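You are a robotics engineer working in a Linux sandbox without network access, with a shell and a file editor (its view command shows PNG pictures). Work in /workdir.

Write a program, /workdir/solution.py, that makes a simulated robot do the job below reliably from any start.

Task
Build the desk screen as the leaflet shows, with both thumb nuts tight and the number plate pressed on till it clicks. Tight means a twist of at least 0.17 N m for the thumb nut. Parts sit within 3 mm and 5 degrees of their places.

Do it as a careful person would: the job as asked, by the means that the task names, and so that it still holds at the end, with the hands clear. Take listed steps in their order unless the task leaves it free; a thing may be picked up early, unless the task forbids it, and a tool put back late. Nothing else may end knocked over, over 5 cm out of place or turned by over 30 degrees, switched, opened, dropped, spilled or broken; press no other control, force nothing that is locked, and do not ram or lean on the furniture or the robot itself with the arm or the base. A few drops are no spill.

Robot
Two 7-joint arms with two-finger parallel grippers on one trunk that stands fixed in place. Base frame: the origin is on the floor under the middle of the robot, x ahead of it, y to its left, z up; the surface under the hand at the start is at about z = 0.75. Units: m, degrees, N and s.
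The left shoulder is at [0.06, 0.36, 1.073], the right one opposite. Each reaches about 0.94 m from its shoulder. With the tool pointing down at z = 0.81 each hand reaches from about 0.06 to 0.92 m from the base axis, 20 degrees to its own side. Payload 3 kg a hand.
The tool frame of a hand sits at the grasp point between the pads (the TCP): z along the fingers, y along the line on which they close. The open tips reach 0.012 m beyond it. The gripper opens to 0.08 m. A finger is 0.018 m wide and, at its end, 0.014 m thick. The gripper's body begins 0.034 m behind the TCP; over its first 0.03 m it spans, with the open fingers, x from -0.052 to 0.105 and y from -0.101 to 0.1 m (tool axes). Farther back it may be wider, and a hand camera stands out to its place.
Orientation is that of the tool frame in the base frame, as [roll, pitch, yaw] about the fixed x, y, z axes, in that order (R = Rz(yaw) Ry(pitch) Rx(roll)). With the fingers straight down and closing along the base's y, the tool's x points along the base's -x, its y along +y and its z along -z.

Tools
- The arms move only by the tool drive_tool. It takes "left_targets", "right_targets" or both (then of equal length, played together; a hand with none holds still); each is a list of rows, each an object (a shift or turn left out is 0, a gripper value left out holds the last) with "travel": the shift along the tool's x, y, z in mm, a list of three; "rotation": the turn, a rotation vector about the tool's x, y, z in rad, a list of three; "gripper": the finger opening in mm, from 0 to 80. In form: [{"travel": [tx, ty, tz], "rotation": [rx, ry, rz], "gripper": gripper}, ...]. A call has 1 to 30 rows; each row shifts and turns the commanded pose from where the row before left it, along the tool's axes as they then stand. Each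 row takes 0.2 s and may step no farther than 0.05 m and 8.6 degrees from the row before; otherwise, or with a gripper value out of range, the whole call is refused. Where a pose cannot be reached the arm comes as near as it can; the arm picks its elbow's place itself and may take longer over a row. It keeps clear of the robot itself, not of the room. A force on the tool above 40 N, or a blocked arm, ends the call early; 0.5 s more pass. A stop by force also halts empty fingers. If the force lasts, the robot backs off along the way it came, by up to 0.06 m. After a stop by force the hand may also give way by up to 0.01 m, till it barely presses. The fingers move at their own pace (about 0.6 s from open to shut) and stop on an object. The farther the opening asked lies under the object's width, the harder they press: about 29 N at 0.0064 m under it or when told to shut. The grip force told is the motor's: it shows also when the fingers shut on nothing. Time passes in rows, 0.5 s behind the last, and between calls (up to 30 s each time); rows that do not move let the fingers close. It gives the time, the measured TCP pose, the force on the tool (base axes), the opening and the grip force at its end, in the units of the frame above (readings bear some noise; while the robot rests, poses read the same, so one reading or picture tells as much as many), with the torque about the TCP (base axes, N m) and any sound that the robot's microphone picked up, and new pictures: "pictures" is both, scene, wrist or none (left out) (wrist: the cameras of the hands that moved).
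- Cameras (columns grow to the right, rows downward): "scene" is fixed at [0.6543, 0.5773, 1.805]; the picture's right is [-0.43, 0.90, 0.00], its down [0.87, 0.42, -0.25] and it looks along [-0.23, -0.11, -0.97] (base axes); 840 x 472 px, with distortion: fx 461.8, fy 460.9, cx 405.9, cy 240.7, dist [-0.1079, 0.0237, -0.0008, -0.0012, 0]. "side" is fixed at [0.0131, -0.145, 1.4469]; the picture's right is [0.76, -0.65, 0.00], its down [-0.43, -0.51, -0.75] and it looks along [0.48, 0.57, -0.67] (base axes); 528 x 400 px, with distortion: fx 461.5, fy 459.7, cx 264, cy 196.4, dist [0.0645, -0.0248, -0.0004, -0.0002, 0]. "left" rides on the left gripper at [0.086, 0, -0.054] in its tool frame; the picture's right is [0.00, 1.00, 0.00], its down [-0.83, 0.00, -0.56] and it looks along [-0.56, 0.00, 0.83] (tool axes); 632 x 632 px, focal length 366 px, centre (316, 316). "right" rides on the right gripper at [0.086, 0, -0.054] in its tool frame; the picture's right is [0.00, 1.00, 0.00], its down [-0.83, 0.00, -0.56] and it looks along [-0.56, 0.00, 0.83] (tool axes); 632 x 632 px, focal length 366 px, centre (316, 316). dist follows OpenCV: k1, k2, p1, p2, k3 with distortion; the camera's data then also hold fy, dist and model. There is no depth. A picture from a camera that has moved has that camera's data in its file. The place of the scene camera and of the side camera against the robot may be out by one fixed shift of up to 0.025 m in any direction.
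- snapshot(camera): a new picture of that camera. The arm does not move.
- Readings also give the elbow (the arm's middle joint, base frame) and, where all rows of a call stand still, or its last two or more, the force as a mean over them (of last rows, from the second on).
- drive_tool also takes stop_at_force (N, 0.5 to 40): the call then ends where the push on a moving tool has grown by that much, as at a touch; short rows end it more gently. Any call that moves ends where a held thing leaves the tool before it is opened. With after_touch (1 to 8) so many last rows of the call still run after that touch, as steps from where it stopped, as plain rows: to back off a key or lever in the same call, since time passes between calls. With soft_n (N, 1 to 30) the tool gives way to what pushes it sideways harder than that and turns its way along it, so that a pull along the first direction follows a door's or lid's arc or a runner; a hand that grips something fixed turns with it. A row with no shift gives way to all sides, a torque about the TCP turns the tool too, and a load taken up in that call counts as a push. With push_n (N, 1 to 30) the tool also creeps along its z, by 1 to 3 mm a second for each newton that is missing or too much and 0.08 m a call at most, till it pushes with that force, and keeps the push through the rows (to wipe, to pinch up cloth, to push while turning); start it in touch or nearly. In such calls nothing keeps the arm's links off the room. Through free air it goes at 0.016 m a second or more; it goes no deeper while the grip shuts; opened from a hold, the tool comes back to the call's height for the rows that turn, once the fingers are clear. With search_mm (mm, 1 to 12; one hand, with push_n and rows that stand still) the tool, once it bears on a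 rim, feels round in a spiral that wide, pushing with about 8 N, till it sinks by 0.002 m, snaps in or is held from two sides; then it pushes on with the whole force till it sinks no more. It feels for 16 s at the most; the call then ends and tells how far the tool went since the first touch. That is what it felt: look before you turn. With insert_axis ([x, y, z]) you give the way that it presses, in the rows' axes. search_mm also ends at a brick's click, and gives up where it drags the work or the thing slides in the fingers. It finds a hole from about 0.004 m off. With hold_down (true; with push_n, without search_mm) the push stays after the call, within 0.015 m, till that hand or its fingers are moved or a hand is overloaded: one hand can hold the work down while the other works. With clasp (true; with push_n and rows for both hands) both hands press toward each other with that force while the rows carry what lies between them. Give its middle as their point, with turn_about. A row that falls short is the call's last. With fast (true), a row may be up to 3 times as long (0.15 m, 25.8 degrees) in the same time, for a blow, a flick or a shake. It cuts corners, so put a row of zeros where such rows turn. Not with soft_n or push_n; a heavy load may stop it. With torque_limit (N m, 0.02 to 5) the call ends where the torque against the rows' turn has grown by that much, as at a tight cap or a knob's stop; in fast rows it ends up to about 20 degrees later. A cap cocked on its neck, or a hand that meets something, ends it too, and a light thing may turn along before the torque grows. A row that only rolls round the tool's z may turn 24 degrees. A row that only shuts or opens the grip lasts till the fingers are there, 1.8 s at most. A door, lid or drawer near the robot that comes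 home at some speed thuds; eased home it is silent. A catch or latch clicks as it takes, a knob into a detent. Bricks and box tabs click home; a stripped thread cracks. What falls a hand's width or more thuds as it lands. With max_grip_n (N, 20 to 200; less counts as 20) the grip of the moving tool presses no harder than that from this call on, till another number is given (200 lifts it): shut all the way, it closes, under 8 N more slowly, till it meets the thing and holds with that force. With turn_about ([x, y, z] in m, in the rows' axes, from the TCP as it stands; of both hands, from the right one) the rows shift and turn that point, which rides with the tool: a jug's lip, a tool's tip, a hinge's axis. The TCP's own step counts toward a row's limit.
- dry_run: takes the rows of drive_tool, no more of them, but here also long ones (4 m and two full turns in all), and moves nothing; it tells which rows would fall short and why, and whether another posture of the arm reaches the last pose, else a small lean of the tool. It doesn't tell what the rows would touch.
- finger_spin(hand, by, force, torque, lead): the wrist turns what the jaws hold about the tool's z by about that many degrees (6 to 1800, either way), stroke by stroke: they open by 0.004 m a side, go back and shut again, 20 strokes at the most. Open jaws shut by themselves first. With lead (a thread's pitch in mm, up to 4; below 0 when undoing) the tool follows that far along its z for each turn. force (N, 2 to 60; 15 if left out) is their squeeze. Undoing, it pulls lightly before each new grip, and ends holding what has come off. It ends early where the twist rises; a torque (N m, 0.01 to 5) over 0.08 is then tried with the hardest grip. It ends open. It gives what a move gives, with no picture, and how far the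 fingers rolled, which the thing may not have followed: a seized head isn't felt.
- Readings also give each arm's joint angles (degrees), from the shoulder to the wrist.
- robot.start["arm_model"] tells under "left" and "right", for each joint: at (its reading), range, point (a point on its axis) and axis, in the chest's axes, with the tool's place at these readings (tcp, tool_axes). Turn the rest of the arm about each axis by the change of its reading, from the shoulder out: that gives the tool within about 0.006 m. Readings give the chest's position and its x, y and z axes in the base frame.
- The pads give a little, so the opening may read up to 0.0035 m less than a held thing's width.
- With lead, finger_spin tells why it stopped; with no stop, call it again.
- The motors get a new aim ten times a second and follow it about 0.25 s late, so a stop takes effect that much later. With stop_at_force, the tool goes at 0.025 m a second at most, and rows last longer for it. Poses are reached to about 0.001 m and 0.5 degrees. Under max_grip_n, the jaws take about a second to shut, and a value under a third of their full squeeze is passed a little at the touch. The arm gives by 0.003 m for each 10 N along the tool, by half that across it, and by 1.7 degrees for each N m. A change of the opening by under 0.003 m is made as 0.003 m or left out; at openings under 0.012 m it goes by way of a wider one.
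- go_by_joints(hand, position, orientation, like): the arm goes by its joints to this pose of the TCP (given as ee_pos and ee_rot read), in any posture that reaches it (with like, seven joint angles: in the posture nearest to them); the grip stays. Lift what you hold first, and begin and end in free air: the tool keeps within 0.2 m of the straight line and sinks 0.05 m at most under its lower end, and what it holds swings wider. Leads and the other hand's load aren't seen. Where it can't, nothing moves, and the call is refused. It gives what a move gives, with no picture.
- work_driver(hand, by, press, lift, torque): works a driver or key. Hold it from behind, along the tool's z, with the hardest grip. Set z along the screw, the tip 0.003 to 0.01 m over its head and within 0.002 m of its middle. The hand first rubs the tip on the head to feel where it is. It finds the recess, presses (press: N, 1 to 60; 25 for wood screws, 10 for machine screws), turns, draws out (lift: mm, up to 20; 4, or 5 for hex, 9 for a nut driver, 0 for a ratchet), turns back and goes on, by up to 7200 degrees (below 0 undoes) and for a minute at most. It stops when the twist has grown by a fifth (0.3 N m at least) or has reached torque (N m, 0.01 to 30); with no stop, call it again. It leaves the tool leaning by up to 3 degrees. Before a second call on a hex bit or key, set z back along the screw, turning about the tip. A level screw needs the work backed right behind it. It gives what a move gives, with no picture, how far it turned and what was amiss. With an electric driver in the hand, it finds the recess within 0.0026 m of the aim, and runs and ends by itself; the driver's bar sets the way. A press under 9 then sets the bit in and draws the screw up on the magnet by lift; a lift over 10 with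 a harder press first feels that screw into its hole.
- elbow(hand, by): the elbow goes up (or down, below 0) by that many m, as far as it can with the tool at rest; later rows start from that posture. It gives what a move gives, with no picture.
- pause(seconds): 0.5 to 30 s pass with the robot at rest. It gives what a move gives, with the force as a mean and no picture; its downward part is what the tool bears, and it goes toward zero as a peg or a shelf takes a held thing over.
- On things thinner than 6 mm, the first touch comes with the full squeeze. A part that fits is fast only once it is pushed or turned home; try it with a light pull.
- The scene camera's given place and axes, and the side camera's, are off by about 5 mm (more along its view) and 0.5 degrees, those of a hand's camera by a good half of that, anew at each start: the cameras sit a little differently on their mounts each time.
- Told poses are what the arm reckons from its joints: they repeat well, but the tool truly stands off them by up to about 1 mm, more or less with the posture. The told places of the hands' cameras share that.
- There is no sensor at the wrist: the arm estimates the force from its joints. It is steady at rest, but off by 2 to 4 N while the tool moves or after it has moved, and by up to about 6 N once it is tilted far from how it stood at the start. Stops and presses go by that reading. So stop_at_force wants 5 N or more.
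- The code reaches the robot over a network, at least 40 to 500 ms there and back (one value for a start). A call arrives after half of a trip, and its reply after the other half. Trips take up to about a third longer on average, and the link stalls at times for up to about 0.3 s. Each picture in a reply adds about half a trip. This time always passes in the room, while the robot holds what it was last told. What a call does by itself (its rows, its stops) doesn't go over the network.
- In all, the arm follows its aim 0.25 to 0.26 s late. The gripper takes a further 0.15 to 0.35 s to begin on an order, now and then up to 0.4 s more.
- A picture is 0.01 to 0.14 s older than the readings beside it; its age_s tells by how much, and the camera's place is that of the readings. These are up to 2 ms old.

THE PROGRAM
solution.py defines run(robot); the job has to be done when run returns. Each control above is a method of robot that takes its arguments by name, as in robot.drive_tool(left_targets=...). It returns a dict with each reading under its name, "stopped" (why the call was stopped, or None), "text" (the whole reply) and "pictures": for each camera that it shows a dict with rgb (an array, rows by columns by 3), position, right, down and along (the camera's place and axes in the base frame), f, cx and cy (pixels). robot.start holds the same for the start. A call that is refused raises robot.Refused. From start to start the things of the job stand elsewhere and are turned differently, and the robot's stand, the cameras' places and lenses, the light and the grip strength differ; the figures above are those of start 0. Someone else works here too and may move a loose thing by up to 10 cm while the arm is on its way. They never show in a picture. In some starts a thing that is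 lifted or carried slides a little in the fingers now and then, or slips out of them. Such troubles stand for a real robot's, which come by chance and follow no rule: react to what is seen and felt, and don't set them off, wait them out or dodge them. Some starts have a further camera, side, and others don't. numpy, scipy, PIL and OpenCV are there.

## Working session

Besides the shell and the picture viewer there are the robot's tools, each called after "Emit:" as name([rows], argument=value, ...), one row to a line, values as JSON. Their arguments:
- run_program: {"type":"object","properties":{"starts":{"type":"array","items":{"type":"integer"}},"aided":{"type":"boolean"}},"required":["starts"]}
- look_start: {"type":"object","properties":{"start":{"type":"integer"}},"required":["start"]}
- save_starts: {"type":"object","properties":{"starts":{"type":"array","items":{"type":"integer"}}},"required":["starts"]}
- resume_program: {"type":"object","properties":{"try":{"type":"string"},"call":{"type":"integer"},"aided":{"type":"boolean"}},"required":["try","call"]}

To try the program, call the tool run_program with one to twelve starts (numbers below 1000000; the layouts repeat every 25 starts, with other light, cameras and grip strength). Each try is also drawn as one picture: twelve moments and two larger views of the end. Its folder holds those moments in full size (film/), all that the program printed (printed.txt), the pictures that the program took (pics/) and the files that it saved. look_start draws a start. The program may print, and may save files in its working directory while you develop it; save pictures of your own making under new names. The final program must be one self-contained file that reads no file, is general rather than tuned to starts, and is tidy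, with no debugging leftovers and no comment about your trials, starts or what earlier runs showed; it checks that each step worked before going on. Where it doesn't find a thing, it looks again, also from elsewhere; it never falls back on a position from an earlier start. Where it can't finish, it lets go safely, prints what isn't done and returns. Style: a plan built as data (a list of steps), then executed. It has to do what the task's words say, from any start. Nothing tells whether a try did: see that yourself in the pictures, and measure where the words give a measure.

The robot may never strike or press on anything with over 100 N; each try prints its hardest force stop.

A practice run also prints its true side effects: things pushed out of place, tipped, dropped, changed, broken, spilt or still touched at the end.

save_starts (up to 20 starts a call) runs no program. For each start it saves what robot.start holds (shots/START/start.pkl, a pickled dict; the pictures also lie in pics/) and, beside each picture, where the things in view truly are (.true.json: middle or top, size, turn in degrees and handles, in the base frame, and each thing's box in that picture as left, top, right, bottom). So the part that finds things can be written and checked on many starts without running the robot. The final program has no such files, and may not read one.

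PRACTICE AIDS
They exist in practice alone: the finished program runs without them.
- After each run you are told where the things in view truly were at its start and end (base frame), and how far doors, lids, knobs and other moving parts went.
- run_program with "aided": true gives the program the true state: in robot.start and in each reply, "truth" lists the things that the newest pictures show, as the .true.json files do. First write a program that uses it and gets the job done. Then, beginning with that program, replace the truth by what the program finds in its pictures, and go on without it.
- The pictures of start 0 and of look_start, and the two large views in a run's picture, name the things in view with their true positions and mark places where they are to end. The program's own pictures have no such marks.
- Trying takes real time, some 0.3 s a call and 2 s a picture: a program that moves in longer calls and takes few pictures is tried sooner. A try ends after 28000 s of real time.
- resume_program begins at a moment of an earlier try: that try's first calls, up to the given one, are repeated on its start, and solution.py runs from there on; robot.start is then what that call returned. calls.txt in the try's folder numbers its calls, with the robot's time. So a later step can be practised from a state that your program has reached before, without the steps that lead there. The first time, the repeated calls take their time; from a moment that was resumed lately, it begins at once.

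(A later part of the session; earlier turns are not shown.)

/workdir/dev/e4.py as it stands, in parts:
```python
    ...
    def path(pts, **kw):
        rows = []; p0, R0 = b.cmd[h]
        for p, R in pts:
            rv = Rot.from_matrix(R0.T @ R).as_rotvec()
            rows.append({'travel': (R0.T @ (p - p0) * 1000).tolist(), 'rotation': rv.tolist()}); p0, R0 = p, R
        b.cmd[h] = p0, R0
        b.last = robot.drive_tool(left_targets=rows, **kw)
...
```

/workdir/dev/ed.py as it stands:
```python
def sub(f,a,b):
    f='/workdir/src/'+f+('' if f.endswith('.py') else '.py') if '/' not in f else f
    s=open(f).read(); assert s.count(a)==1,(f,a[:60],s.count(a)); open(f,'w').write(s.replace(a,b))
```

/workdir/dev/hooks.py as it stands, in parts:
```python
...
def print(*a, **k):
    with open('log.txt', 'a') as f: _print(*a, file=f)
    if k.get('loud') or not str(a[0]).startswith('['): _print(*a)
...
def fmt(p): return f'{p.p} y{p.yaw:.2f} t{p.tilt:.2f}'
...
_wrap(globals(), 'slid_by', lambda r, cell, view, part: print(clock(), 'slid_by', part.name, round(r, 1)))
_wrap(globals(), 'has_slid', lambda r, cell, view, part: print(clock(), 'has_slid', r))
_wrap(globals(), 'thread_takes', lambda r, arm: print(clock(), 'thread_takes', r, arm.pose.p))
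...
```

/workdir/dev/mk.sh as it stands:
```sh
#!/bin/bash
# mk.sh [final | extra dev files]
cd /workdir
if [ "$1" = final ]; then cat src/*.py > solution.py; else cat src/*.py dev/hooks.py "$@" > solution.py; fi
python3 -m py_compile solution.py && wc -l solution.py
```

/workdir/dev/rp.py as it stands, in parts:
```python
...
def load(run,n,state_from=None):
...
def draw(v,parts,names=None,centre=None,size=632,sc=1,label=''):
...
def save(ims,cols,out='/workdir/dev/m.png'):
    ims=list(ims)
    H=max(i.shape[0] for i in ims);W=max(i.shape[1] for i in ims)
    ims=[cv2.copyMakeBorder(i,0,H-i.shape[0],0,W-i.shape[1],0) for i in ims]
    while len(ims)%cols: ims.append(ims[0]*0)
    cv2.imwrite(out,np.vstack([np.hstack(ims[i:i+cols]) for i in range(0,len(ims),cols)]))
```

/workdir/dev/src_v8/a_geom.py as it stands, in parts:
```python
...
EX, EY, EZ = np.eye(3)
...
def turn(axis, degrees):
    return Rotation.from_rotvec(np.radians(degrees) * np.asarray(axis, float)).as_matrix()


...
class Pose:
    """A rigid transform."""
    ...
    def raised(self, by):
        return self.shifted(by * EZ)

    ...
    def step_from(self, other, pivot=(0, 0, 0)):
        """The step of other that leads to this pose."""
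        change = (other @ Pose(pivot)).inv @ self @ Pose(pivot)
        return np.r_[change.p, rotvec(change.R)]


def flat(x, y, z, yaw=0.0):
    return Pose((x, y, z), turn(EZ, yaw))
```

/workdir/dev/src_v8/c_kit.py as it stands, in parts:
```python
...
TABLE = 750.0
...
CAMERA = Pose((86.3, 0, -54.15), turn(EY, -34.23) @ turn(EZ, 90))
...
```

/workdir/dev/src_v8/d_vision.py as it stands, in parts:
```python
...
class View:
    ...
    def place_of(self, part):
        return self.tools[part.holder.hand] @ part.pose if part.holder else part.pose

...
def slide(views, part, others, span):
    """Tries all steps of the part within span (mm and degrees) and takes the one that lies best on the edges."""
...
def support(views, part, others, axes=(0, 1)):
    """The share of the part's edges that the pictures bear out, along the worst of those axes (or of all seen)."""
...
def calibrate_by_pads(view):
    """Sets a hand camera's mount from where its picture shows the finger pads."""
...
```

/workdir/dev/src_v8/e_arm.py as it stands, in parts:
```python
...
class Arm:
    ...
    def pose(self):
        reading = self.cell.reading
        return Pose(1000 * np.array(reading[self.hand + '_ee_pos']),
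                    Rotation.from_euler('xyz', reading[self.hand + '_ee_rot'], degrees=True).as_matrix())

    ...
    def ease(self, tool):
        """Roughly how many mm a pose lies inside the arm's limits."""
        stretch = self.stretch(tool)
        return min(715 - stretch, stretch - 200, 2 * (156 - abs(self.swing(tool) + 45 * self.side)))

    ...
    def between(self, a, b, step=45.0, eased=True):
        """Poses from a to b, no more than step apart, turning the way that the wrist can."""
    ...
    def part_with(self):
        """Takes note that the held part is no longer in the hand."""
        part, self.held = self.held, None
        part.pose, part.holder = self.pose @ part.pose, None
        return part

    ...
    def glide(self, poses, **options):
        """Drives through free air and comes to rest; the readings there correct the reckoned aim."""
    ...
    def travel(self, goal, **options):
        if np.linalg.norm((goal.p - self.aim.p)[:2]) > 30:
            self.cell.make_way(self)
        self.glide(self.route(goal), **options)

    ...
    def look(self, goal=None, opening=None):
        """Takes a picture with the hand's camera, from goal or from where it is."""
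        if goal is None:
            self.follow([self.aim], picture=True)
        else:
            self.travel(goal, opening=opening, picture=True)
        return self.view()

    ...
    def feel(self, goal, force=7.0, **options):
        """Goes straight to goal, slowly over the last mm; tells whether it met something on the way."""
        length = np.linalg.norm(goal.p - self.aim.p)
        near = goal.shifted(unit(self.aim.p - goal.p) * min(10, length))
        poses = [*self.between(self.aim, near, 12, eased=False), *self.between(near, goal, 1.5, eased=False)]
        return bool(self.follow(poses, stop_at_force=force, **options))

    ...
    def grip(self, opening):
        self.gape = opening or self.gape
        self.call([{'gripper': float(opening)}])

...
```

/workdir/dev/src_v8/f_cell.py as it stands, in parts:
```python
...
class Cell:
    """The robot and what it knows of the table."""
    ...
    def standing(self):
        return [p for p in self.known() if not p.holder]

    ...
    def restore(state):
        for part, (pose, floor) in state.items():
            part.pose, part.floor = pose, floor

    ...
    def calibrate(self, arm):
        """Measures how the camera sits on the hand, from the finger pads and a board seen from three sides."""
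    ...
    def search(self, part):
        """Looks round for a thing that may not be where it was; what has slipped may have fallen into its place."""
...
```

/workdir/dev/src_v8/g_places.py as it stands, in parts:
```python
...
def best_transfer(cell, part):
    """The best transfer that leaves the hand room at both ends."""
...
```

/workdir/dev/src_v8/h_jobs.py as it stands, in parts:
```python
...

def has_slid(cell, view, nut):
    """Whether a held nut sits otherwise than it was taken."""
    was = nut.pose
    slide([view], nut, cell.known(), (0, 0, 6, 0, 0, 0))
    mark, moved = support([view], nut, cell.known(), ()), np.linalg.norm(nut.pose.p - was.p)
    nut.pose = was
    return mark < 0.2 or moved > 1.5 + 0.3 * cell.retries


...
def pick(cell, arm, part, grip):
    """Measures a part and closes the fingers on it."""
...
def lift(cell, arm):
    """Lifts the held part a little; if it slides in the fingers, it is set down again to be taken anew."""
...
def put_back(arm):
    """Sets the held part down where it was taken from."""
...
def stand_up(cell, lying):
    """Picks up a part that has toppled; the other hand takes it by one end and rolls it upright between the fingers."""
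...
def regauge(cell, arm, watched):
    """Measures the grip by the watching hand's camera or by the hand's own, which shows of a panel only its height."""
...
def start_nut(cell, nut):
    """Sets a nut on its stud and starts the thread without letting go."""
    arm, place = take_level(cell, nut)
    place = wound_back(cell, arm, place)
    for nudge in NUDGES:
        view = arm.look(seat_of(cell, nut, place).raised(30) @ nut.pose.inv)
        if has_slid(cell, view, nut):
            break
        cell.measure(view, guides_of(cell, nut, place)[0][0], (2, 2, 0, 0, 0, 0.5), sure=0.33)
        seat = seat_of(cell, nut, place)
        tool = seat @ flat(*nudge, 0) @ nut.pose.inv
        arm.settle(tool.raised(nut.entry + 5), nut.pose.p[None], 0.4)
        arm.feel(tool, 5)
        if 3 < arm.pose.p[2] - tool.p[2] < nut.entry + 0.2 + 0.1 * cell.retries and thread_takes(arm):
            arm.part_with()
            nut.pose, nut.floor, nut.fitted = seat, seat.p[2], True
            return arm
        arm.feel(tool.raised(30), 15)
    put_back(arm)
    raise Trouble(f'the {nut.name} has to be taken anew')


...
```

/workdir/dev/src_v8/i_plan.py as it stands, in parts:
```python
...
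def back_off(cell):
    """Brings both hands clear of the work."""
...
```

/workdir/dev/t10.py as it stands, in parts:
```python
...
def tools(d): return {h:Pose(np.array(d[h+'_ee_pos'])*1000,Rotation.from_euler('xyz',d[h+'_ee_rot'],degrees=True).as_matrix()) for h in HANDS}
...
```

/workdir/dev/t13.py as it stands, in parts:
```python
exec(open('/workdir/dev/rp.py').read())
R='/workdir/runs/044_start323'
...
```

View /workdir/dev/m.png

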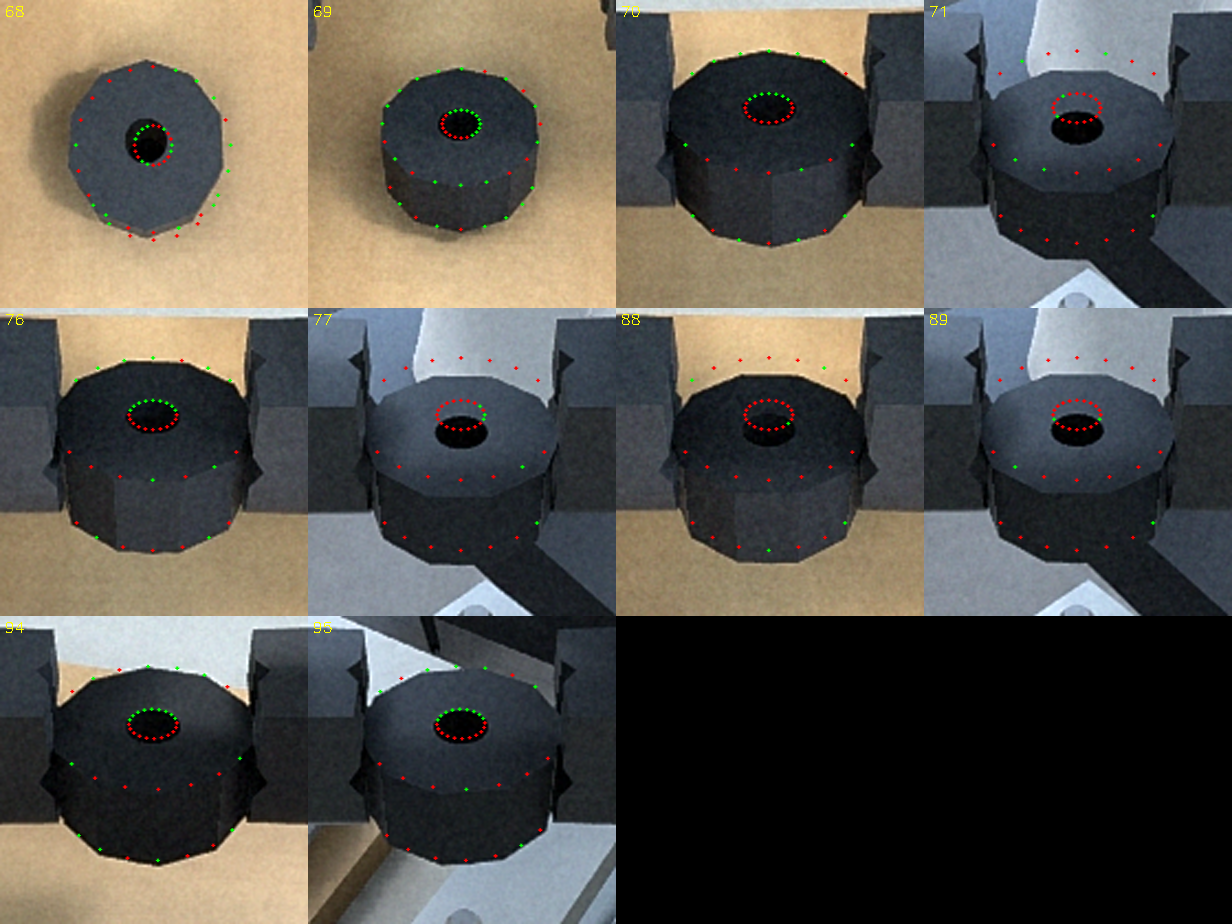

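```bash
cd /workdir && cat > dev/t14.py <<'E'
exec(open('/workdir/dev/rp.py').read())
import os
ims=[]; stats=[]
for R in sorted(glob.glob('/workdir/runs/0[234]*')):
    for f in sorted(glob.glob(R+'/v*.pkl')):
        d=pickle.load(open(f,'rb'))
        h=[k for k,s in d['state'].items() if s[2]==d['hand'] and 'nut' in k]
        if not h: continue
        n=int(f[-7:-4])
        try: v,parts=load(R,n)
        except Exception as e: continue
        known=[p for p in parts.values() if p.pose is not None]
        nut=parts[h[0]]; was=nut.pose
        slide([v],nut,known,(0,0,8,0,0,0))
        m=support([v],nut,known,()); dz=(nut.pose.p-was.p)[2]
        stats.append((dz,m))
        if abs(dz)>1.4 or m<0.22:
            print(os.path.basename(R),n,was.p,round(m,2),round(dz,1),'z',round(v.tools[v.arm.hand].p[2]))
            ims.append(draw(v,parts,[nut.name],v.place_of(nut)((0,0,8)),140,1.4,os.path.basename(R)[1:].replace('start','')))
s=np.array(stats); print(len(s),np.percentile(s[:,0],[1,5,50,90]),np.percentile(s[:,1],[1,5,50,90]))
save(ims[:48],8)
E
timeout 560 python3 dev/t14.py
```

```text
020_start27 62 [-0.14  0.   17.15] 0.49 2.9 z 1015
021_start26 73 [ 0.08  0.   15.81] 0.49 3.4 z 1014
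021_start26 79 [-1.03  0.   15.91] 0.43 1.7 z 1014
021_start32 65 [-0.07  0.   16.59] 0.22 0.0 z 813
023_start24 75 [ 0.49  0.   16.09] 0.55 2.9 z 1014
025_start17 73 [-0.09  0.   15.89] 0.53 2.3 z 1013
040_start219 73 [-0.19  0.   16.37] 0.66 3.4 z 1015
040_start226 79 [ 0.04  0.   16.2 ] 0.45 2.9 z 1014
044_start320 75 [ 0.36  0.   15.59] 0.47 2.9 z 1014
044_start320 89 [ 0.13  0.   16.41] 0.51 1.7 z 1014
044_start323 71 [-0.19  0.   16.48] 0.39 2.9 z 1014
044_start323 77 [ 0.05  0.   16.47] 0.43 2.3 z 1014
044_start323 83 [-0.08  0.   15.83] 0.44 2.3 z 1013
044_start323 88 [ 0.3   0.   16.59] 0.42 2.3 z 813
044_start323 89 [ 0.3   0.   16.59] 0.53 2.3 z 1014
391 [-0.57 -0.57  0.    0.57] [0.28 0.34 0.46 0.58]
```

View /workdir/dev/m.png

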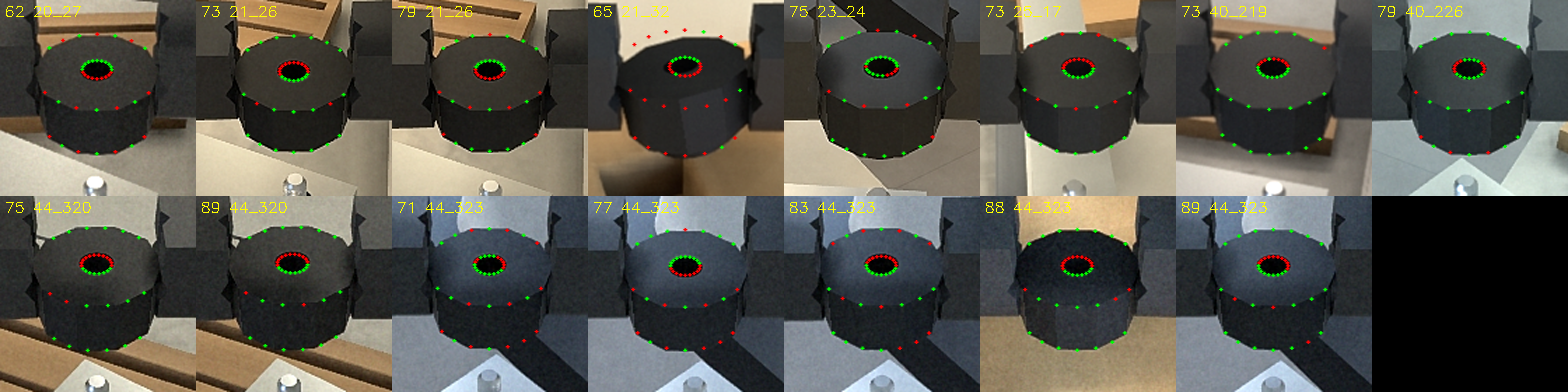

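```bash
cd /workdir && awk '/STEP screw the first/,/STEP screw the second/' runs/044_start320/log.txt | grep -v "locate.*HELD\|settle\|TRANSFER" | grep -v "q0\.[0-3]" | cut -c1-170 | head -48; echo; grep -B8 -A3 TROUBLE runs/044_start315/log.txt | cut -c1-170
```

```text
[ 776.8 #206] STEP screw the first thumb nut tight True 0
[ 782.0 #207] locate second post  [71] q0.76 moved [ 0.69  0.47 -0.07  0.16 -0.04 -0.95] [627.53 560.26 761.79] y-101.30 t0.05
[ 791.7 #209] locate second thumb nut  [72] q0.72 moved [-0.25 -0.12  0.32 -0.    0.04 -0.  ] [563.23  85.81 772.21] y-4.06 t0.00
[ 794.5 #210] locate second thumb nut  [73] q0.57 moved [-0.57 -0.14  0.23  0.   -0.   -0.  ] [562.66  85.72 772.44] y-4.06 t0.00
[ 801.4 #213] feel False miss [-0.13 -0.31 -0.31 -0.21  0.09  0.06] F [1.7 0.9 4. ] T [-0.12, 0.17, 0.01] q [ 21  32   7 121  -8  27  75]
[ 802.5 #214] grip 0 23.8 35.6 [1.4 1.  3.8]
[ 805.3 #215] feel False miss [-0.03  0.09 -0.31 -0.21  0.09  0.06] F [0.3 0.7 0.6] T [-0.12, 0.07, -0.19] q [ 20  29   8 122  -7  30  74]
[ 805.3 #215] slid_by second thumb nut -0.2
[ 815.5 #218] has_slid True
[ 829.8 #222] TEXT stopped in row 7 (left hand): the force on the tool changed by as much as was asked; the commanded pose now lies on the row's line, as far along as the
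[ 829.8 #222] feel True miss [ 0.49 -0.65  8.1  -0.22 -0.06 -0.04] F [1.  0.2 1.8] T [-0.1, 0.03, 0.07] q [ 21  31   7 121  -7  28  74]
[ 830.9 #223] grip 38 38.1 0.1 [1.1 0.3 1.7]
[ 832.5 #224] TROUBLE Trouble the second thumb nut has to be taken anew
While trying to screw the second thumb nut tight: the second thumb nut has to be taken anew
[ 834.7 #225] feel False miss [ 0.1 -0.2 -0.6  0.   0.   0. ] F [ 0.5 -0.3  0.9] T [-0.05, 0.13, -0.22] q [ 20  26   8 122  -6  32  74]
[ 842.4 #227] weigh fittings board 76 q0.90 [583.48  92.34 749.65] y-4.17 t0.00
[ 842.4 #227] locate second thumb nut  [76] q0.96 moved [ 0.6  -0.61  0.02  0.   -0.   -0.15] [563.5   85.16 772.02] y-4.32 t0.00
[ 842.4 #227] locate second thumb nut  [76] q0.93 moved [-0.34  0.27  0.01  0.    0.   -0.15] [563.51  85.15 772.01] y-90.15 t0.00
[ 842.4 #227] locate second thumb nut  [76] q0.44 moved [-0.17 -1.03 -0.03  0.    0.   -0.04] [610.21 134.98 771.97] y-90.04 t0.00
[ 842.4 #227] locate second thumb nut  [76] q0.47 moved [ 0.16  0.54 -0.04  0.    0.    0.05] [686.77 129.66 771.96] y-89.95 t0.00
[ 842.4 #227] locate second thumb nut  [76] q0.41 moved [ 0.95 -0.46  0.   -0.   -0.    0.  ] [458.78 160.87 772.  ] y-90.00 t0.00
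[ 842.4 #227] locate second thumb nut  [76] q0.40 moved [ 3.49 -0.89 -0.02 -0.    0.   -0.  ] [545.35 145.32 771.98] y-90.00 t0.00
[ 849.8 #228] locate second post  [77] q0.82 moved [-0.35  0.12 -0.05  0.06  0.06  0.57] [627.71 560.57 761.74] y-100.73 t0.09
[ 859.4 #230] locate second thumb nut  [78] q0.78 moved [ 0.   -0.21  0.34  0.   -0.   -0.  ] [563.49  84.95 772.36] y-4.32 t0.00
[ 862.2 #231] TROUBLE Trouble the second thumb nut is not where it was
While trying to screw the second thumb nut tight: the second thumb nut is not where it was
[ 864.5 #232] feel False miss [ 0.5  0.  -0.5  0.   0.   0. ] F [-0.5 -0.1  0.3] T [-0.01, 0.0, -0.11] q [ 22  27   7 122  -6  32  74]
[ 871.1 #233] weigh fittings board 80 q0.93 [583.38  92.41 749.83] y-4.20 t0.01
[ 871.1 #233] locate second thumb nut  [80] q0.94 moved [ 0.11  0.38  0.    0.   -0.    0.  ] [474.86 107.85 772.  ] y-90.00 t0.00
[ 871.1 #233] locate second thumb nut  [80] q0.49 moved [ 0.2   0.14 -0.04 -0.    0.    0.09] [611.63 133.75 771.96] y-89.91 t0.00
[ 871.1 #233] locate second thumb nut  [80] q0.57 moved [ 0.25  0.01 -0.03  0.    0.    0.1 ] [685.49 128.71 771.97] y-89.90 t0.00
[ 871.1 #233] locate second thumb nut  [80] q0.50 moved [-0.99  0.37 -0.01  0.   -0.    0.  ] [461.86 136.95 771.99] y-90.00 t0.00
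[ 878.9 #234] locate second post  [81] q0.83 moved [ 0.27 -0.61  0.08 -0.14 -0.1   0.6 ] [627.07 560.42 761.81] y-100.13 t0.10
[ 889.0 #236] locate second thumb nut  [82] q0.53 moved [ 0.37 -0.03  0.37 -0.   -0.    0.  ] [474.83 107.48 772.38] y-90.00 t0.00
[ 889.0 #236] locate second thumb nut  [82] q0.53 moved [ 0.37 -0.03  0.38  0.   -0.   -0.  ] [474.83 107.48 772.38] y-90.00 t0.00
[ 889.0 #236] locate second thumb nut  [82] q0.54 moved [ 0.47  0.02 -0.68  0.    0.    0.  ] [474.9  107.37 772.32] y-88.50 t0.00
[ 889.0 #236] locate second thumb nut  [82] q0.50 moved [ 0.35 -0.03 -0.56 -0.    0.   -0.  ] [474.83 107.5  772.44] y-91.50 t0.00
[ 889.0 #236] locate second thumb nut  [82] q0.53 moved [ 0.35 -0.07  1.36  0.   -0.    0.  ] [474.79 107.5  772.36] y-90.00 t0.00
[ 892.5 #237] locate second thumb nut  [83] q0.77 moved [-0.38  0.04 -0.06 -0.   -0.    0.  ] [474.93 107.76 772.26] y-88.50 t0.00
[ 895.4 #238] feel False miss [ 0.2  -0.17  0.48 -0.25  0.14 -0.2 ] F [0.8 0.4 1.9] T [-0.03, 0.14, 0.0] q [ 16  23  13 138 -15  19 -32]
[ 896.6 #239] grip 0 23.2 36.4 [0.7 0.4 2.1]
[ 899.1 #240] feel False miss [-0.4  -0.07  0.68 -0.25  0.14 -0.2 ] F [0.7 0.2 1.4] T [-0.11, 0.1, -0.24] q [ 14  19  15 140 -12  22 -33]
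[ 899.1 #240] slid_by second thumb nut -0.4
[ 909.1 #244] TEXT stopped in row 9 (left hand): the force on the tool changed by as much as was asked; the commanded pose now lies on the row's line, as far along as the
[ 909.1 #244] feel True miss [ 0.53 -0.27  3.49  0.   -0.    0.2 ] F [0.7 0.2 1.3] T [-0.08, 0.22, -0.02] q [ 22  32   6 121  -7  28   5]
[ 910.0 #245] grip 38 38.1 0.0 [0.8 0.4 1.4]
[ 920.8 #248] locate second post  [85] q0.77 moved [-0.1  -0.09  0.09 -0.04  0.04  0.71] [627.   560.54 761.9 ] y-99.42 t0.10
[ 930.3 #250] locate second thumb nut  [86] q0.64 moved [ 0.75  0.25  0.46  0.   -0.   -0.  ] [563.56  85.56 772.29] y-43.60 t0.00

[ 683.7 #210] height top rail 0.94 0.0
[ 683.7 #210] STEP lay the top rail over the studs True 0
[ 683.7 #210] TRANSFER first thumb nut right 45 place [-154.    0.  218.] grip [ 0.  0. 16.] 0
[ 702.5 #214] locate first post  [80] q0.40 moved [ 0.48 -2.34  0.22 -0.08 -0.14  1.  ] [526.83 189.12 762.1 ] y-54.10 t0.03
[ 702.5 #214] locate first post  [80] q0.41 moved [-0.33 -2.24 -0.06  0.01  0.02  0.31] [526.46 189.84 762.08] y-54.78 t0.02
[ 702.5 #214] locate first post  [80] q0.39 moved [-0.28 -2.19 -1.01 -0.01 -0.    0.31] [526.55 189.77 762.13] y-53.29 t0.01
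[ 702.5 #214] locate first post  [80] q0.42 moved [-0.32 -2.28 -1.08  0.01  0.02  1.88] [526.4  189.87 762.06] y-54.72 t0.02
[ 702.5 #214] locate first post  [80] q0.43 moved [-0.35 -2.25  0.88  0.02  0.03  0.27] [526.44 189.85 762.03] y-54.83 t0.04
[ 702.5 #214] TROUBLE Trouble the first post is not where it was
While trying to screw the first thumb nut tight: the first post is not where it was
[ 721.6 #218] locate foot  [81] q0.69 moved [-1.1   1.48 -0.48 -0.01 -0.01 -0.13] [610.58  66.91 749.52] y-58.02 t0.01
[ 721.6 #218] locate foot  [81] q0.57 moved [ 8.11  3.49 -0.28 -0.01  0.   -0.71] [609.27  66.31 749.72] y-57.55 t0.01
```

```bash
cd /workdir && cat > /tmp/e.py <<'E'
exec(open('/workdir/dev/ed.py').read())
sub('h_jobs','''def has_slid(cell, view, nut):
    """Whether a held nut sits otherwise than it was taken."""
    was = nut.pose
    slide([view], nut, cell.known(), (0, 0, 6, 0, 0, 0))
    mark, moved = support([view], nut, cell.known(), ()), np.linalg.norm(nut.pose.p - was.p)
    nut.pose = was
    return mark < 0.2 or moved > 1.5 + 0.3 * cell.retries
''','''def sits_badly(cell, view, nut):
    """Measures how a held nut sits; tells whether it has to be taken anew. After that, a small slide is allowed for."""
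    was = nut.pose
    slide([view], nut, cell.known(), (0, 0, 6, 0, 0, 0))
    mark, moved = support([view], nut, cell.known(), ()), np.linalg.norm(nut.pose.p - was.p)
    if mark < 0.2 or moved < 1.5:
        nut.pose = was
    return mark < 0.2 or moved > (4.5 if cell.retries else 1.5)
''')
sub('h_jobs','if has_slid(cell, view, nut):','if sits_badly(cell, view, nut):')
E
python3 /tmp/e.py; sed -i "s/_wrap(globals(), 'has_slid', lambda r, cell, view, part: print(clock(), 'has_slid', r))/_wrap(globals(), 'sits_badly', lambda r, cell, view, part: print(clock(), 'sits_badly', r, part.pose.p))/" dev/hooks.py; grep -n has_slid src/* dev/*.py; awk 'length>120' src/*.py; dev/mk.sh; grep -B6 -A12 "TROUBLE.*slipped" runs/044_start313/log.txt | grep -v "HELD" | cut -c1-190; grep -B4 -A6 "TROUBLE.*slipped" runs/044_start322/log.txt | grep -v "HELD" | cut -c1-190
```

```text
dev/e2.py:18:def has_slid(cell, view, nut):
dev/e2.py:119:        if has_slid(cell, view, nut):
dev/e3.py:82:between('h_jobs.py','def measure_grip','def has_slid','''def fit_grip(cell, view, part, starts, span):
dev/f3.py:4:def has_slid(*a): return chance(0.2)
1991 solution.py
[1035.8 #229] slid_by number plate 1.2
[1038.7 #231] TEXT stopped in row 5 (left hand): the held thing left the tool; the commanded pose is now the measured one ('l', array([441.8, 207.6, 917.9]), array([ 0.5,  0.1, -1.4]))
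[1038.7 #231] TROUBLE Trouble the number plate slipped out of the fingers
While trying to press the number plate on till it clicks: the number plate slipped out of the fingers
[1039.7 #232] grip 19.0 18.9 0.1 [ 1.  -0.3 -1. ]
[1043.5 #233] weigh fittings board 86 q0.87 [522.5  155.49 750.07] y-6.02 t0.00
[1043.5 #233] locate number plate  [86] q0.86 moved [-1.76 -0.45  0.11  0.05 -0.01  0.57] [440.89 208.9  772.11] y-5.46 t0.05
[1043.5 #233] locate number plate  [86] q0.86 moved [-0.21  0.24  0.1   0.05 -0.   -0.49] [440.85 208.9  772.1 ] y-5.45 t0.05
[1043.5 #233] locate number plate  [86] q0.86 moved [11.79  0.28  0.1   0.05  0.   -0.49] [440.81 208.91 772.1 ] y-5.45 t0.05
[1043.5 #233] locate number plate  [86] q0.43 moved [-0.89  1.18  0.12  0.13  0.04  1.28] [462.29 206.92 772.12] y-5.53 t0.14
[1043.5 #233] locate number plate  [86] q0.52 moved [ 0.79  0.53  0.1   0.06 -0.01 -0.39] [417.87 211.1  772.1 ] y-5.36 t0.06
[1043.5 #233] locate number plate  [86] q0.72 moved [ 0.71 -1.   -0.06  0.06  0.01 -1.3 ] [419.65 252.59 749.94] y-6.27 t0.07
[1043.5 #233] locate number plate  [86] q0.10 moved [-3.2  -1.24 -0.01  0.21 -0.01  0.39] [568.71 236.79 749.99] y-6.42 t0.21
[1043.5 #233] locate number plate  [86] q0.20 moved [-1.85 -0.71 -0.04  0.21  0.01  0.99] [588.11 235.16 749.96] y-5.83 t0.21
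[1043.5 #233] locate number plate  [86] q0.11 moved [-3.21 -1.21 -0.01  0.22 -0.01  0.61] [556.71 237.82 749.99] y-6.20 t0.22
[ 473.9 #147] settle [ 0.18 -0.44  0.27]
[ 476.6 #148] feel False miss [ 0.08 -0.34  0.07  0.1   0.02 -0.01] F [-1.9  0.6  0.6] T [-0.24, -0.04, 0.06] q [ 78  52 -54 116  61  47   0]
[ 477.9 #149] grip 0 21.6 28.1 [-1.8  0.5  0.6]
[ 479.5 #150] TEXT stopped in row 5 (left hand): the held thing left the tool; the commanded pose is now the measured one ('l', array([585.9, 124.5, 804.3]), array([-0.3,  0.2, -0.5]))
[ 479.5 #150] TROUBLE Trouble the top rail slipped out of the fingers
While trying to lay the top rail over the studs: the top rail slipped out of the fingers
[ 481.0 #151] grip 36.0 36.0 0.1 [-0.2  0.4 -0.7]
[ 483.4 #152] feel False miss [-0.3 -0.2 -0.5  0.   0.   0. ] F [ 0.8  0.4 -1.2] T [-0.18, 0.18, -0.2] q [ 81  49 -58 117  58  49   1]
[ 489.4 #153] weigh fittings board 55 q0.91 [573.26 178.46 750.59] y13.36 t0.01
[ 489.4 #153] locate top rail  [55] q0.78 moved [ 0.08 -0.18  0.49  0.    0.    0.17] [586.08 124.79 772.49] y13.53 t0.00
[ 489.4 #153] locate top rail  [55] q0.78 moved [ 0.24  0.21  0.48  0.    0.   -0.3 ] [586.08 124.79 772.48] y13.53 t0.00
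```

```bash
cd /workdir && for f in runs/0[1234]*/log.txt; do grep -B1 "TROUBLE.*slipped" $f | grep -v '^--' | sed "s|^|$(dirname $f | cut -d/ -f2) |" | sed 's/the commanded pose is now the measured one//; s/TEXT stopped in//' | cut -c1-170; done; echo; grep -h "TROUBLE.*slid" runs/0[234]*/log.txt | sed 's/.*Trouble//' | sort | uniq -c; ls runs | wc -l
```

```text
017_start4 [  71.1 #18]  row 5 (left hand): the held thing left the tool;  ('l', array([576.2, 127.6, 965.8]), array([0.7, 0.2, 1.3]))
017_start4 [  71.1 #18] TROUBLE Trouble the first post slipped out of the fingers
018_start3 [ 348.6 #104]  row 4 (left hand): the held thing left the tool;  ('l', array([549.7, 361.6, 809.9]), array([-0.1, -0.5, -0.9]))
018_start3 [ 348.6 #104] TROUBLE Trouble the joining rail slipped out of the fingers
018_start9 [  88.1 #23]  row 5 (right hand): the held thing left the tool;  ('r', array([700.4, -41.2, 840. ]), array([-1.4, -0.5, -1.3]))
018_start9 [  88.1 #23] TROUBLE Trouble the foot slipped out of the fingers
018_start9 [ 327.9 #90]  row 2 (right hand): the held thing left the tool;  ('r', array([ 791.4, -168.7,  976.6]), array([-0.4,  0.4, -0.7]))
018_start9 [ 327.9 #90] TROUBLE Trouble the first post slipped out of the fingers
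020_start26 [ 453.1 #146] TEXT heard: thud | stopped in row 7 (left hand): the held thing left the tool;  ('l', array([476.7, 150.6, 962. ]), array([ 0.1, -1.5,  0.6]))
020_start26 [ 453.1 #146] TROUBLE Trouble the top rail slipped out of the fingers
020_start32 [ 438.4 #129] truth frosted pane [513. 426. 927.] 35.0 0
020_start32 [ 438.4 #129] TROUBLE Trouble the frosted pane slipped out of the fingers
028_start49 [1205.7 #253]  row 3 (left hand): the held thing left the tool;  ('l', array([ 535.5, -160.4,  837.9]), array([-0.6, -2.3, -1.8]))
028_start49 [1205.7 #253] TROUBLE Trouble the number plate slipped out of the fingers
028_start50 [ 475.7 #141]  row 5 (left hand): the held thing left the tool;  ('l', array([465.8, 102.6, 804. ]), array([ 0.5, -0.1, -0.4]))
028_start50 [ 475.7 #141] TROUBLE Trouble the top rail slipped out of the fingers
029_start104 [ 272.0 #86]  row 4 (left hand): the held thing left the tool;  ('l', array([531.2, 674. , 900. ]), array([ 1.3,  0.9, -0.7]))
029_start104 [ 272.0 #86] TROUBLE Trouble the joining rail slipped out of the fingers
040_start220 [ 350.9 #102]  row 4 (left hand): the held thing left the tool;  ('l', array([485.4, 663.2, 887.5]), array([-0.3,  0.3, -1.1]))
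040_start220 [ 350.9 #102] TROUBLE Trouble the joining rail slipped out of the fingers
040_start231 [  78.0 #18]  row 3 (left hand): the held thing left the tool;  ('l', array([529.2, 179.1, 985.7]), array([-1.2,  0. , -1.7]))
040_start231 [  78.0 #18] TROUBLE Trouble the first post slipped out of the fingers
044_start313 [1038.7 #231]  row 5 (left hand): the held thing left the tool;  ('l', array([441.8, 207.6, 917.9]), array([ 0.5,  0.1, -1.4]))
044_start313 [1038.7 #231] TROUBLE Trouble the number plate slipped out of the fingers
044_start322 [ 479.5 #150]  row 5 (left hand): the held thing left the tool;  ('l', array([585.9, 124.5, 804.3]), array([-0.3,  0.2, -0.5]))
044_start322 [ 479.5 #150] TROUBLE Trouble the top rail slipped out of the fingers

      4  the first post slid in the fingers
      3  the frosted pane slid in the fingers
      1  the joining rail slid in the fingers
      2  the number plate slid in the fingers
      5  the pin board slid in the fingers
      1  the second post slid in the fingers
168
```

```bash
cd /workdir && cat dev/x6.py; cat runs/030_start10/calls.txt | sed -n 34,48p; grep -n "\[1[5-9]\]\|dropped\|DROP\|truth number" runs/030_start10/log.txt | cut -c1-150 | head -20; cat src/g_places.py
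```

```text
def run(robot):
    cell = Cell(robot)
    cell.survey()
    rng = np.random.default_rng(int(1e4 * abs(robot.start['left_ee_pos'][0])))
    for name in ('first thumb nut', 'number plate', 'top rail', 'joining rail', 'frosted pane', 'pin board', 'second post'):
        part = cell.parts[name]
        try:
            way = best_transfer(cell, part)
            arm = way.arm
            cell.calibrate(arm)
            pick(cell, arm, part, way.grip)
            h = int(rng.choice([45, 80, 120, 170]))
            arm.feel(arm.aim.raised(25), 15)
            arm.glide(arm.between(arm.aim, arm.aim.raised(h - 25)))
            home = part.origin
            arm.part_with()
            arm.grip(part.width + 14)
            part.pose = home
            arm.glide(arm.between(arm.aim, arm.aim.raised(60)))
            view = cell.overview(home.p)
            key = name.split()[-1]
            things = [o for o in cell.reading['truth'] if o['name'].endswith(name if key == 'rail' or key == 'board' else key)]
            if things:
                o = min(things, key=lambda o: np.linalg.norm(1000 * np.array(o['centre'][:2]) - home.p[:2]) - 500 * (o['tilt'] > 20))
                print('DROP', name, h, 'v', view.id, np.round(home.inv(1000 * np.array(o['centre']))), 'yaw', round(wrap(o['yaw'] - home.yaw, 180)), 'tilt', o['tilt'])
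            else:
                print('DROP', name, h, 'v', view.id, 'unseen')
        except Exception as e:
            print('skip', name, e)
            cell.retries = 0
            back_off(cell)
34 141.5 s drive_tool
35 145.7 s drive_tool
36 147.2 s drive_tool
37 150.1 s drive_tool
38 151.8 s drive_tool
39 153.3 s drive_tool
40 155.2 s drive_tool
41 162.2 s drive_tool
42 166.7 s drive_tool
43 173.0 s drive_tool
44 179.6 s drive_tool
45 187.1 s drive_tool
46 195.0 s drive_tool
47 199.4 s drive_tool
48 200.9 s drive_tool
24:DROP first thumb nut 45 v 11 [-1.  1.  8.] yaw -90 tilt 0
27:[ 125.3 #30] locate number plate  [15] q0.94 moved [-0.28 -0.46 -0.04 -0.41 -0.1   0.1 ] [ 505.94 -149.07  772.3 ] y-0.63 t0.27
30:[ 138.9 #33] locate number plate  [16] q0.88 moved [ 0.37  0.37 -0.71  0.05 -0.15 -0.02] [ 506.3  -148.71  771.58] y-0.65 t0.27
34:[ 150.1 #37] truth number plate [ 506. -149.  816.] -1.0 0
36:[ 151.8 #38] truth number plate [ 506. -149.  872.] -1.0 0
38:[ 153.3 #39] truth number plate [ 503. -176.  777.] 0.0 95
40:DROP number plate 80 v 17 [ -3. -27.   5.] yaw 1 tilt 95
48:[ 187.1 #45] locate pin board  [18] q0.94 moved [-0.6  -0.63 -0.61 -0.25 -0.07  0.1 ] [437.95 451.36 753.68] y5.84 t0.11
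49:[ 195.0 #46] locate pin board  [19] q0.83 moved [-1.34  1.03  0.64  0.18  0.11 -0.16] [436.51 452.25 754.32] y5.69 t0.10
58:DROP pin board 170 v 20 [ 2.  1. 50.] yaw 0 tilt 0
70:DROP second post 120 v 23 [ -0.  -1. 108.] yaw 0 tilt 0


# ---------------------------------------------------------------- where the parts belong, and how to reach there

@lru_cache(maxsize=None)
def grips_of(part):
    """Ways to hold a part, as poses of the tool in the part's frame, each with how much it is disliked."""
    if part.shape is NUT:
        return [(flat(0, 0, part.grasp, yaw) @ DOWN, 0) for yaw in range(0, 360, 15)]
    ways, posts = [(0, 0, 0)], []
    if part.shape in PANELS:
        ways = itertools.product((0, -8, 8), (0, -15, 15, -30, 30), [0])
        posts = [flat(0, 0, 0, flip) @ SOCKET for flip in (0, 180)]
    if part.shape is TOP_RAIL:
        ways += [(0, along, 0) for along in (-15, 15, -30, 30)]
    if part.shape is FOOT:
        ways += [(10, 0, 0), (20, 0, 0), (0, 0, 14)]
    grips = []
    for (pitch, along, up), yaw in itertools.product(ways, (0, 180)):
        height = max(part.grasp + up + 0.15 * abs(pitch), part.height - 28 + max(pitch, -1.9 * pitch))
        grip = Pose((along, 0, height), pointing(yaw, pitch))
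        if all(gap(hand_shape(part.width + 14), part.place @ grip, POST, post) > 4 for post in posts):
            grips.append((grip, abs(pitch) + 0.6 * abs(along) + 3 * up))
    return grips


@dataclass
class Transfer:
    """An arm and a grip that take a part to a place on the foot."""
    arm: Arm
    grip: Pose
    place: Pose
    ease: float
    merit: float


def transfers(cell, part, places, foot=None):
    """All ways to take a part to one of the places, those farthest from the arms' limits first."""
    arms, grips = ([part.holder], [(part.pose.inv, 0)]) if part.holder else (cell.arms.values(), grips_of(part))
    found = []
    for arm, (grip, dislike) in itertools.product(arms, grips):
        take = arm.aim if part.holder else part.pose @ grip
        first = min(arm.ease(take), arm.ease(take.raised(50)), 45)
        for place in places:
            put = (foot or cell.foot.pose) @ place @ grip
            ease = min(first, arm.ease(put), arm.ease(put.raised(part.entry + 40))) if first > -60 else first
            awkward = sum(max(0, abs(arm.swing(tool)) - 80) for tool in (take, put))
            found.append(Transfer(arm, grip, place, ease, ease - dislike - 0.2 * awkward))
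    return sorted(found, key=lambda transfer: -transfer.merit)


def open_places(cell, part, foot=None):
    """The places that are left for a part; of two like parts, each gets the one that suits both best."""
    places, twins = part.places, [p for p in cell.like(part.shape) if p is not part]
    if not twins:
        return places
    if twins[0].fitted:
        return [max(places, key=lambda place: np.linalg.norm(cell.foot.pose(place.p) - twins[0].pose.p))]
    merits = [[transfers(cell, p, [place], foot)[0].merit for place in places] for p in (part, twins[0])]
    return [places[max((0, 1), key=lambda i: min(merits[0][i], merits[1][1 - i]))]]


def cramp(part, transfer, foot):
    """How many mm of room the hand or the arm lacks at the pick, beside a screen built on a foot at that pose."""
    arm, tool = transfer.arm, part.pose @ transfer.grip
    room = min(gap(hand_shape(part.width + 14), tool, SCREEN, foot), arm.limb_room(tool, [(SCREEN, foot)]) - 4)
    return max(0.0, 18 - room) + 6 * np.clip(6 - room, 0, 6)


def best_transfer(cell, part):
    """The best transfer that leaves the hand room at both ends."""
    ways = transfers(cell, part, open_places(cell, part))
    if part.holder:
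        return ways[0]
    ways = [way for way in ways if way.ease > -8]
    for way in sorted(ways, key=lambda way: 3 * cramp(part, way, cell.foot.pose) - way.merit):
        room = lambda pose: way.arm.room(pose @ way.grip, part.width + 14, ignore=[part, way.arm.other])
        if room(part.pose) > 1.2 and room(cell.foot.pose @ way.place) > 3.5:
            return way
    part.strayed = True
    raise Trouble(f'neither hand can get at the {part.name}')


def guides_of(cell, part, place):
    """The parts that lead a part to its place, each with the spot on it that does so."""
    if part.shape is POST:
        return [(cell.foot, vec(*place.p[:2], BEAM_TOP))]
    if part.shape is PLATE:
        return [(nut, nut.height * EZ) for nut in cell.like(NUT)]
    posts = sorted(cell.like(POST), key=lambda post: np.linalg.norm(post.pose.p - cell.foot.pose(place.p)))
    spot = vec(GROOVE_X, 0, POST_TOP) if part.shape in PANELS else vec(STUD_X, 0, STUD_TOP)
    return [(post, spot) for post in (posts[:1] if part.shape is NUT else posts)]


def seat_of(cell, part, place):
    """Where a part has to go, by how its guides really stand."""
    nominal = cell.foot.pose @ place
    points = np.array([guide.pose(spot) for guide, spot in guides_of(cell, part, place)])
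    run = points[-1] - points[0]
    askew = wrap(np.degrees(np.arctan2(run[1], run[0])) - nominal.yaw, 180) if len(points) > 1 else 0
    return flat(*points.mean(0)[:2], nominal.p[2], nominal.yaw + askew)


def foot_is_clear(cell, pose, margin):
    return all(gap(FOOT, pose, board.shape, board.pose) > margin for board in cell.boards)


def foot_can_go(cell, arm, grip, goal):
    """Whether an arm can carry the foot, with what stands on it, to goal without touching anything."""
    foot, before = cell.foot, cell.state()
    take = foot.pose @ grip
    for tool in (take, *arm.between(take, goal @ grip, 20)):
        cell.move_to(foot, tool @ grip.inv)
        clear = foot_is_clear(cell, foot.pose, 3) and arm.room(tool, foot.width + 14, ignore=[foot, arm.other]) > 5
        if not clear:
            break
    cell.restore(before)
    return clear


def foot_transfer(cell, goal):
    """The best way to carry the foot to goal, or None."""
    ways = []
    for arm, (grip, dislike) in itertools.product(cell.arms.values(), grips_of(cell.foot)):
        take, put = cell.foot.pose @ grip, goal @ grip
        ease = min(arm.ease(take), arm.ease(put), 45)
        if ease > 5 and abs(arm.swing(put) - arm.swing(take)) < 90:
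            ways.append(Transfer(arm, grip, goal, ease, ease - dislike))
    ways.sort(key=lambda way: -way.merit)
    return next((way for way in ways if foot_can_go(cell, way.arm, way.grip, goal)), None)


def shortfall(cell, part, place, foot, ease):
    """With the foot at that pose: how many mm of that ease, or of room, the best transfer of a part lacks."""
    least = np.inf
    for way in transfers(cell, part, [place], foot):
        if least > max(ease - way.ease, 0):
            least = min(least, max(ease - way.ease, cramp(part, way, foot)))
    return least


def best_foot_shift(cell):
    """The least shift of the foot that leaves the arms reach and room for all parts; None if it is best left."""
    foot, reluctance = cell.foot.pose, 40 + 25 * len(cell.carried_by(cell.foot))
    if not foot_transfer(cell, foot):
        return None
    parts = [p for p in cell.parts.values() if p.place is not None and not p.fitted and p is cell.like(p.shape)[0]]
    wanted = {p: min(22.0, max(arm.ease(p.pose @ grip) for arm in cell.arms.values() for grip, _ in grips_of(p)[:2]))
              for p in parts}
    corners = list(itertools.product(*FOOT.boxes[0]))
    moves = []
    for x, y, yaw in itertools.product(range(-120, 121, 15), range(-120, 121, 15), range(-60, 61, 6)):
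        far = np.hypot(x, y)
        cost = reluctance * (far + abs(yaw) > 0) + far + 1.5 * abs(yaw) + 60 * (far > 46 or abs(yaw) > 26)
        moves.append((cost, flat(foot.p[0] + x, foot.p[1] + y, TABLE, foot.yaw + yaw)))
    best = np.inf, None
    for cost, pose in sorted(moves, key=lambda move: move[0]):
        if cost >= best[0]:
            break
        if cost and (cell.outside(pose(corners)).max() > 8 or not foot_is_clear(cell, pose, 25)):
            continue
        worst = 0.0
        for part in parts:
            lacks = [shortfall(cell, part, place, pose, wanted[part]) for place in part.places]
            worst = max(worst, max(lacks) if len(cell.like(part.shape)) > 1 else min(lacks))
            if cost + 8 * worst >= best[0]:
                break
        else:
            transfer = foot_transfer(cell, pose) if cost else None
            if transfer or not cost:
                best = cost + 8 * worst, transfer
    return best[1]
```

```bash
cd /workdir && cat > dev/x7.py <<'E'


def rec(cell, name):
    for cell.retries in range(1, 4):
        try:
            back_off(cell)
            for part in [p for p in cell.standing() if p.strayed]:
                cell.search(part)
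            print('FOUND', name, cell.parts[name].toppled, fmt(cell.parts[name].pose))
            for part in [p for p in cell.known() if p.toppled]:
                stand_up(cell, part)
            part = cell.parts[name]
            if part.holder:
                arm = part.holder
                part.origin = cell.parts[part.board].pose @ part.home
                cands = [part.origin, part.origin @ flat(0, 0, 0, 180)]
                part.origin = max(cands, key=lambda o: arm.ease(o @ part.pose.inv))
                arm.travel((part.origin @ part.pose.inv).raised(90))
                was = part.pose
                print('REGAUGE', regauge(cell, arm, False), part.pose.step_from(was))
                for o in cell.reading['truth']:
                    if o['name'] == name: print('TRUE', o['centre'], o['yaw'], o['tilt'], 'believed', (arm.pose @ part.pose)((0, 0, part.height / 2)), (arm.pose @ part.pose).yaw)
                put_back(arm)
                part.strayed = False
            return
        except Trouble as e:
            print('trouble', e)


def run(robot):
    cell = Cell(robot); restore(cell, '030_start10', 17)
    for a in cell.arms.values():
        if not np.any(a.mount.step_from(CAMERA)): calibrate_by_pads(a.look())
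    cell.parts['number plate'].strayed = True
    rec(cell, 'number plate')
    cell.retries = 0
    pane = cell.parts['frosted pane']
    way = best_transfer(cell, pane); arm = way.arm
    arm.calibrated = False
    if arm.opening > 75: calibrate_by_pads(arm.look())
    cell.calibrate(arm)
    pick(cell, arm, pane, way.grip); lift(cell, arm)
    spot = Pose((470, 235, TABLE + 8), turn(EZ, 8) @ turn(EX, 14))
    tool = spot @ pane.pose.inv
    arm.travel(tool.raised(60)); arm.feel(tool)
    arm.part_with(); arm.grip(70); arm.glide(arm.between(arm.aim, arm.aim.raised(90), 20))
    pane.pose, pane.strayed = pane.upright, True
    rec(cell, 'frosted pane')
E
dev/mk.sh dev/x7.py
```

```text
2039 solution.py
```

Emit:
resume_program(try="030_start10", call=41, aided=true)

```text
start 10: the program crashed; ended at 328 s after 40 calls; force stops 0; side effects: screen post0 is still touched; picture: runs/045_start10/film.png
truly, at the start (base frame, m): screen foot middle [0.478, 0.067, 0.769], turned 24.0 degrees; grooved post middle [0.621, -0.15, 0.862], turned -91.0 degrees; grooved post middle [0.701, -0.151, 0.862], turned -1.0 degrees; pin board middle [0.438, 0.452, 0.804], turned 6.0 degrees; joining rail middle [0.448, 0.348, 0.782], turned 6.0 degrees; frosted pane middle [0.443, 0.397, 0.787], turned 6.0 degrees; top rail middle [0.59, -0.25, 0.777], turned -1.0 degrees; thumb nut middle [0.57, -0.202, 0.779], turned -91.0 degrees; thumb nut middle [0.66, -0.204, 0.78], turned -91.0 degrees; number plate middle [0.506, -0.149, 0.792], turned -1.0 degrees; fittings board middle [0.59, -0.195, 0.761], turned -91.0 degrees; screen leaflet middle [0.775, 0.38, 0.883], turned -90.0 degrees; light switch rocker middle [0.885, -0.2, 1.193], turned to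 7.0 degrees (shut -7.0, open 7.0); panel stand middle [0.443, 0.402, 0.761], turned -84.0 degrees
truly, at the end (base frame, m): screen foot middle [0.478, 0.067, 0.769], turned 24.0 degrees; grooved post middle [0.626, -0.15, 0.862], turned -91.0 degrees; grooved post middle [0.701, -0.151, 0.862], turned -1.0 degrees; pin board middle [0.438, 0.452, 0.804], turned 6.0 degrees; joining rail middle [0.448, 0.348, 0.782], turned 6.0 degrees; frosted pane middle [0.443, 0.397, 0.787], turned 6.0 degrees; top rail middle [0.59, -0.25, 0.777], turned -1.0 degrees; thumb nut middle [0.572, -0.204, 0.779], turned -91.0 degrees; thumb nut middle [0.66, -0.203, 0.78], turned -91.0 degrees; number plate middle [0.508, -0.149, 0.792], turned 179.0 degrees; fittings board middle [0.59, -0.195, 0.761], turned -91.0 degrees
truly, parts that move: light switch rocker turns from -7 (shut) to 7 (open) degrees: 7 at the start, 7 to 7 on the way, 7 at the end
FOUND number plate True [ 502.86 -180.65  771.52] y0.09 t0.15
stood up number plate
REGAUGE True [ 1.57  0.04 -2.6  -0.17  1.25  0.1 ]
TRUE [0.504, -0.15, 0.881] 179.0 0 believed [ 503.43 -149.77  882.8 ] 178.89785509330122
Traceback (most recent call last):
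  File "solution.py", line 2029, in run
    way = best_transfer(cell, pane); arm = way.arm
  File "solution.py", line 1919, in f
    r = orig(*a, **k); after(r, *a, **k); return r
  File "solution.py", line 1350, in best_transfer
    raise Trouble(f'neither hand can get at the {part.name}')
<run_path>.Trouble: neither hand can get at the frosted pane
```

```bash
cd /workdir && grep -n "stood\|twist\|TRANSFER" runs/045_start10/log.txt | cut -c1-150; for r in 043_start310 043_start309; do grep -B3 "STEP slide the joining" runs/$r/log.txt | cut -c1-130; t=$(grep "STEP slide the joining" runs/$r/log.txt | sed 's/\[ *\([0-9.]*\).*/\1/'); grep " $t s" runs/$r/calls.txt; grep "TRANSFER frosted" runs/$r/log.txt; done
```

```text
22:[ 176.0 #3] TRANSFER number plate left 45 place [  0.   0. 218.] grip [ 0.   0.  13.5] 0
48:[ 277.4 #23] twist (np.float64(90.0), 6) {} None -38.7 [  9 -11  41 122  16  27  78]
51:stood up number plate
[ 366.2 #101] grip 27 27.599999999999998 0.1 [ 1.7 -0.2  1. ]
[ 369.3 #103] locate foot  [42] q0.80 moved [-1.04  0.08  0.51  0.28  0.14  0.16] [477.42  65.75 750.32] y23.81 t0.31
[ 369.3 #103] height joining rail 0.95 0.0
[ 369.3 #103] STEP slide the joining rail onto the pin board True 0
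103 369.3 s drive_tool
[ 369.3 #103] TRANSFER frosted pane left 45 place [  0.    0.  146.5] grip [ 0.  0. 35.] 0
[ 454.9 #122] grip 27 27.400000000000002 0.1 [0.1 0.1 2.5]
[ 458.0 #124] locate foot  [45] q0.79 moved [-2.17  0.34  0.08 -0.03 -0.21  0.03] [701.44 -41.11 749.58] y-49.44 t0.21
[ 458.0 #124] height joining rail 0.91 0.0
[ 458.0 #124] STEP slide the joining rail onto the pin board True 0
124 458.0 s drive_tool
[ 458.0 #124] TRANSFER frosted pane left 44 place [  0.    0.  146.5] grip [-30.   0.  46.] 8
```

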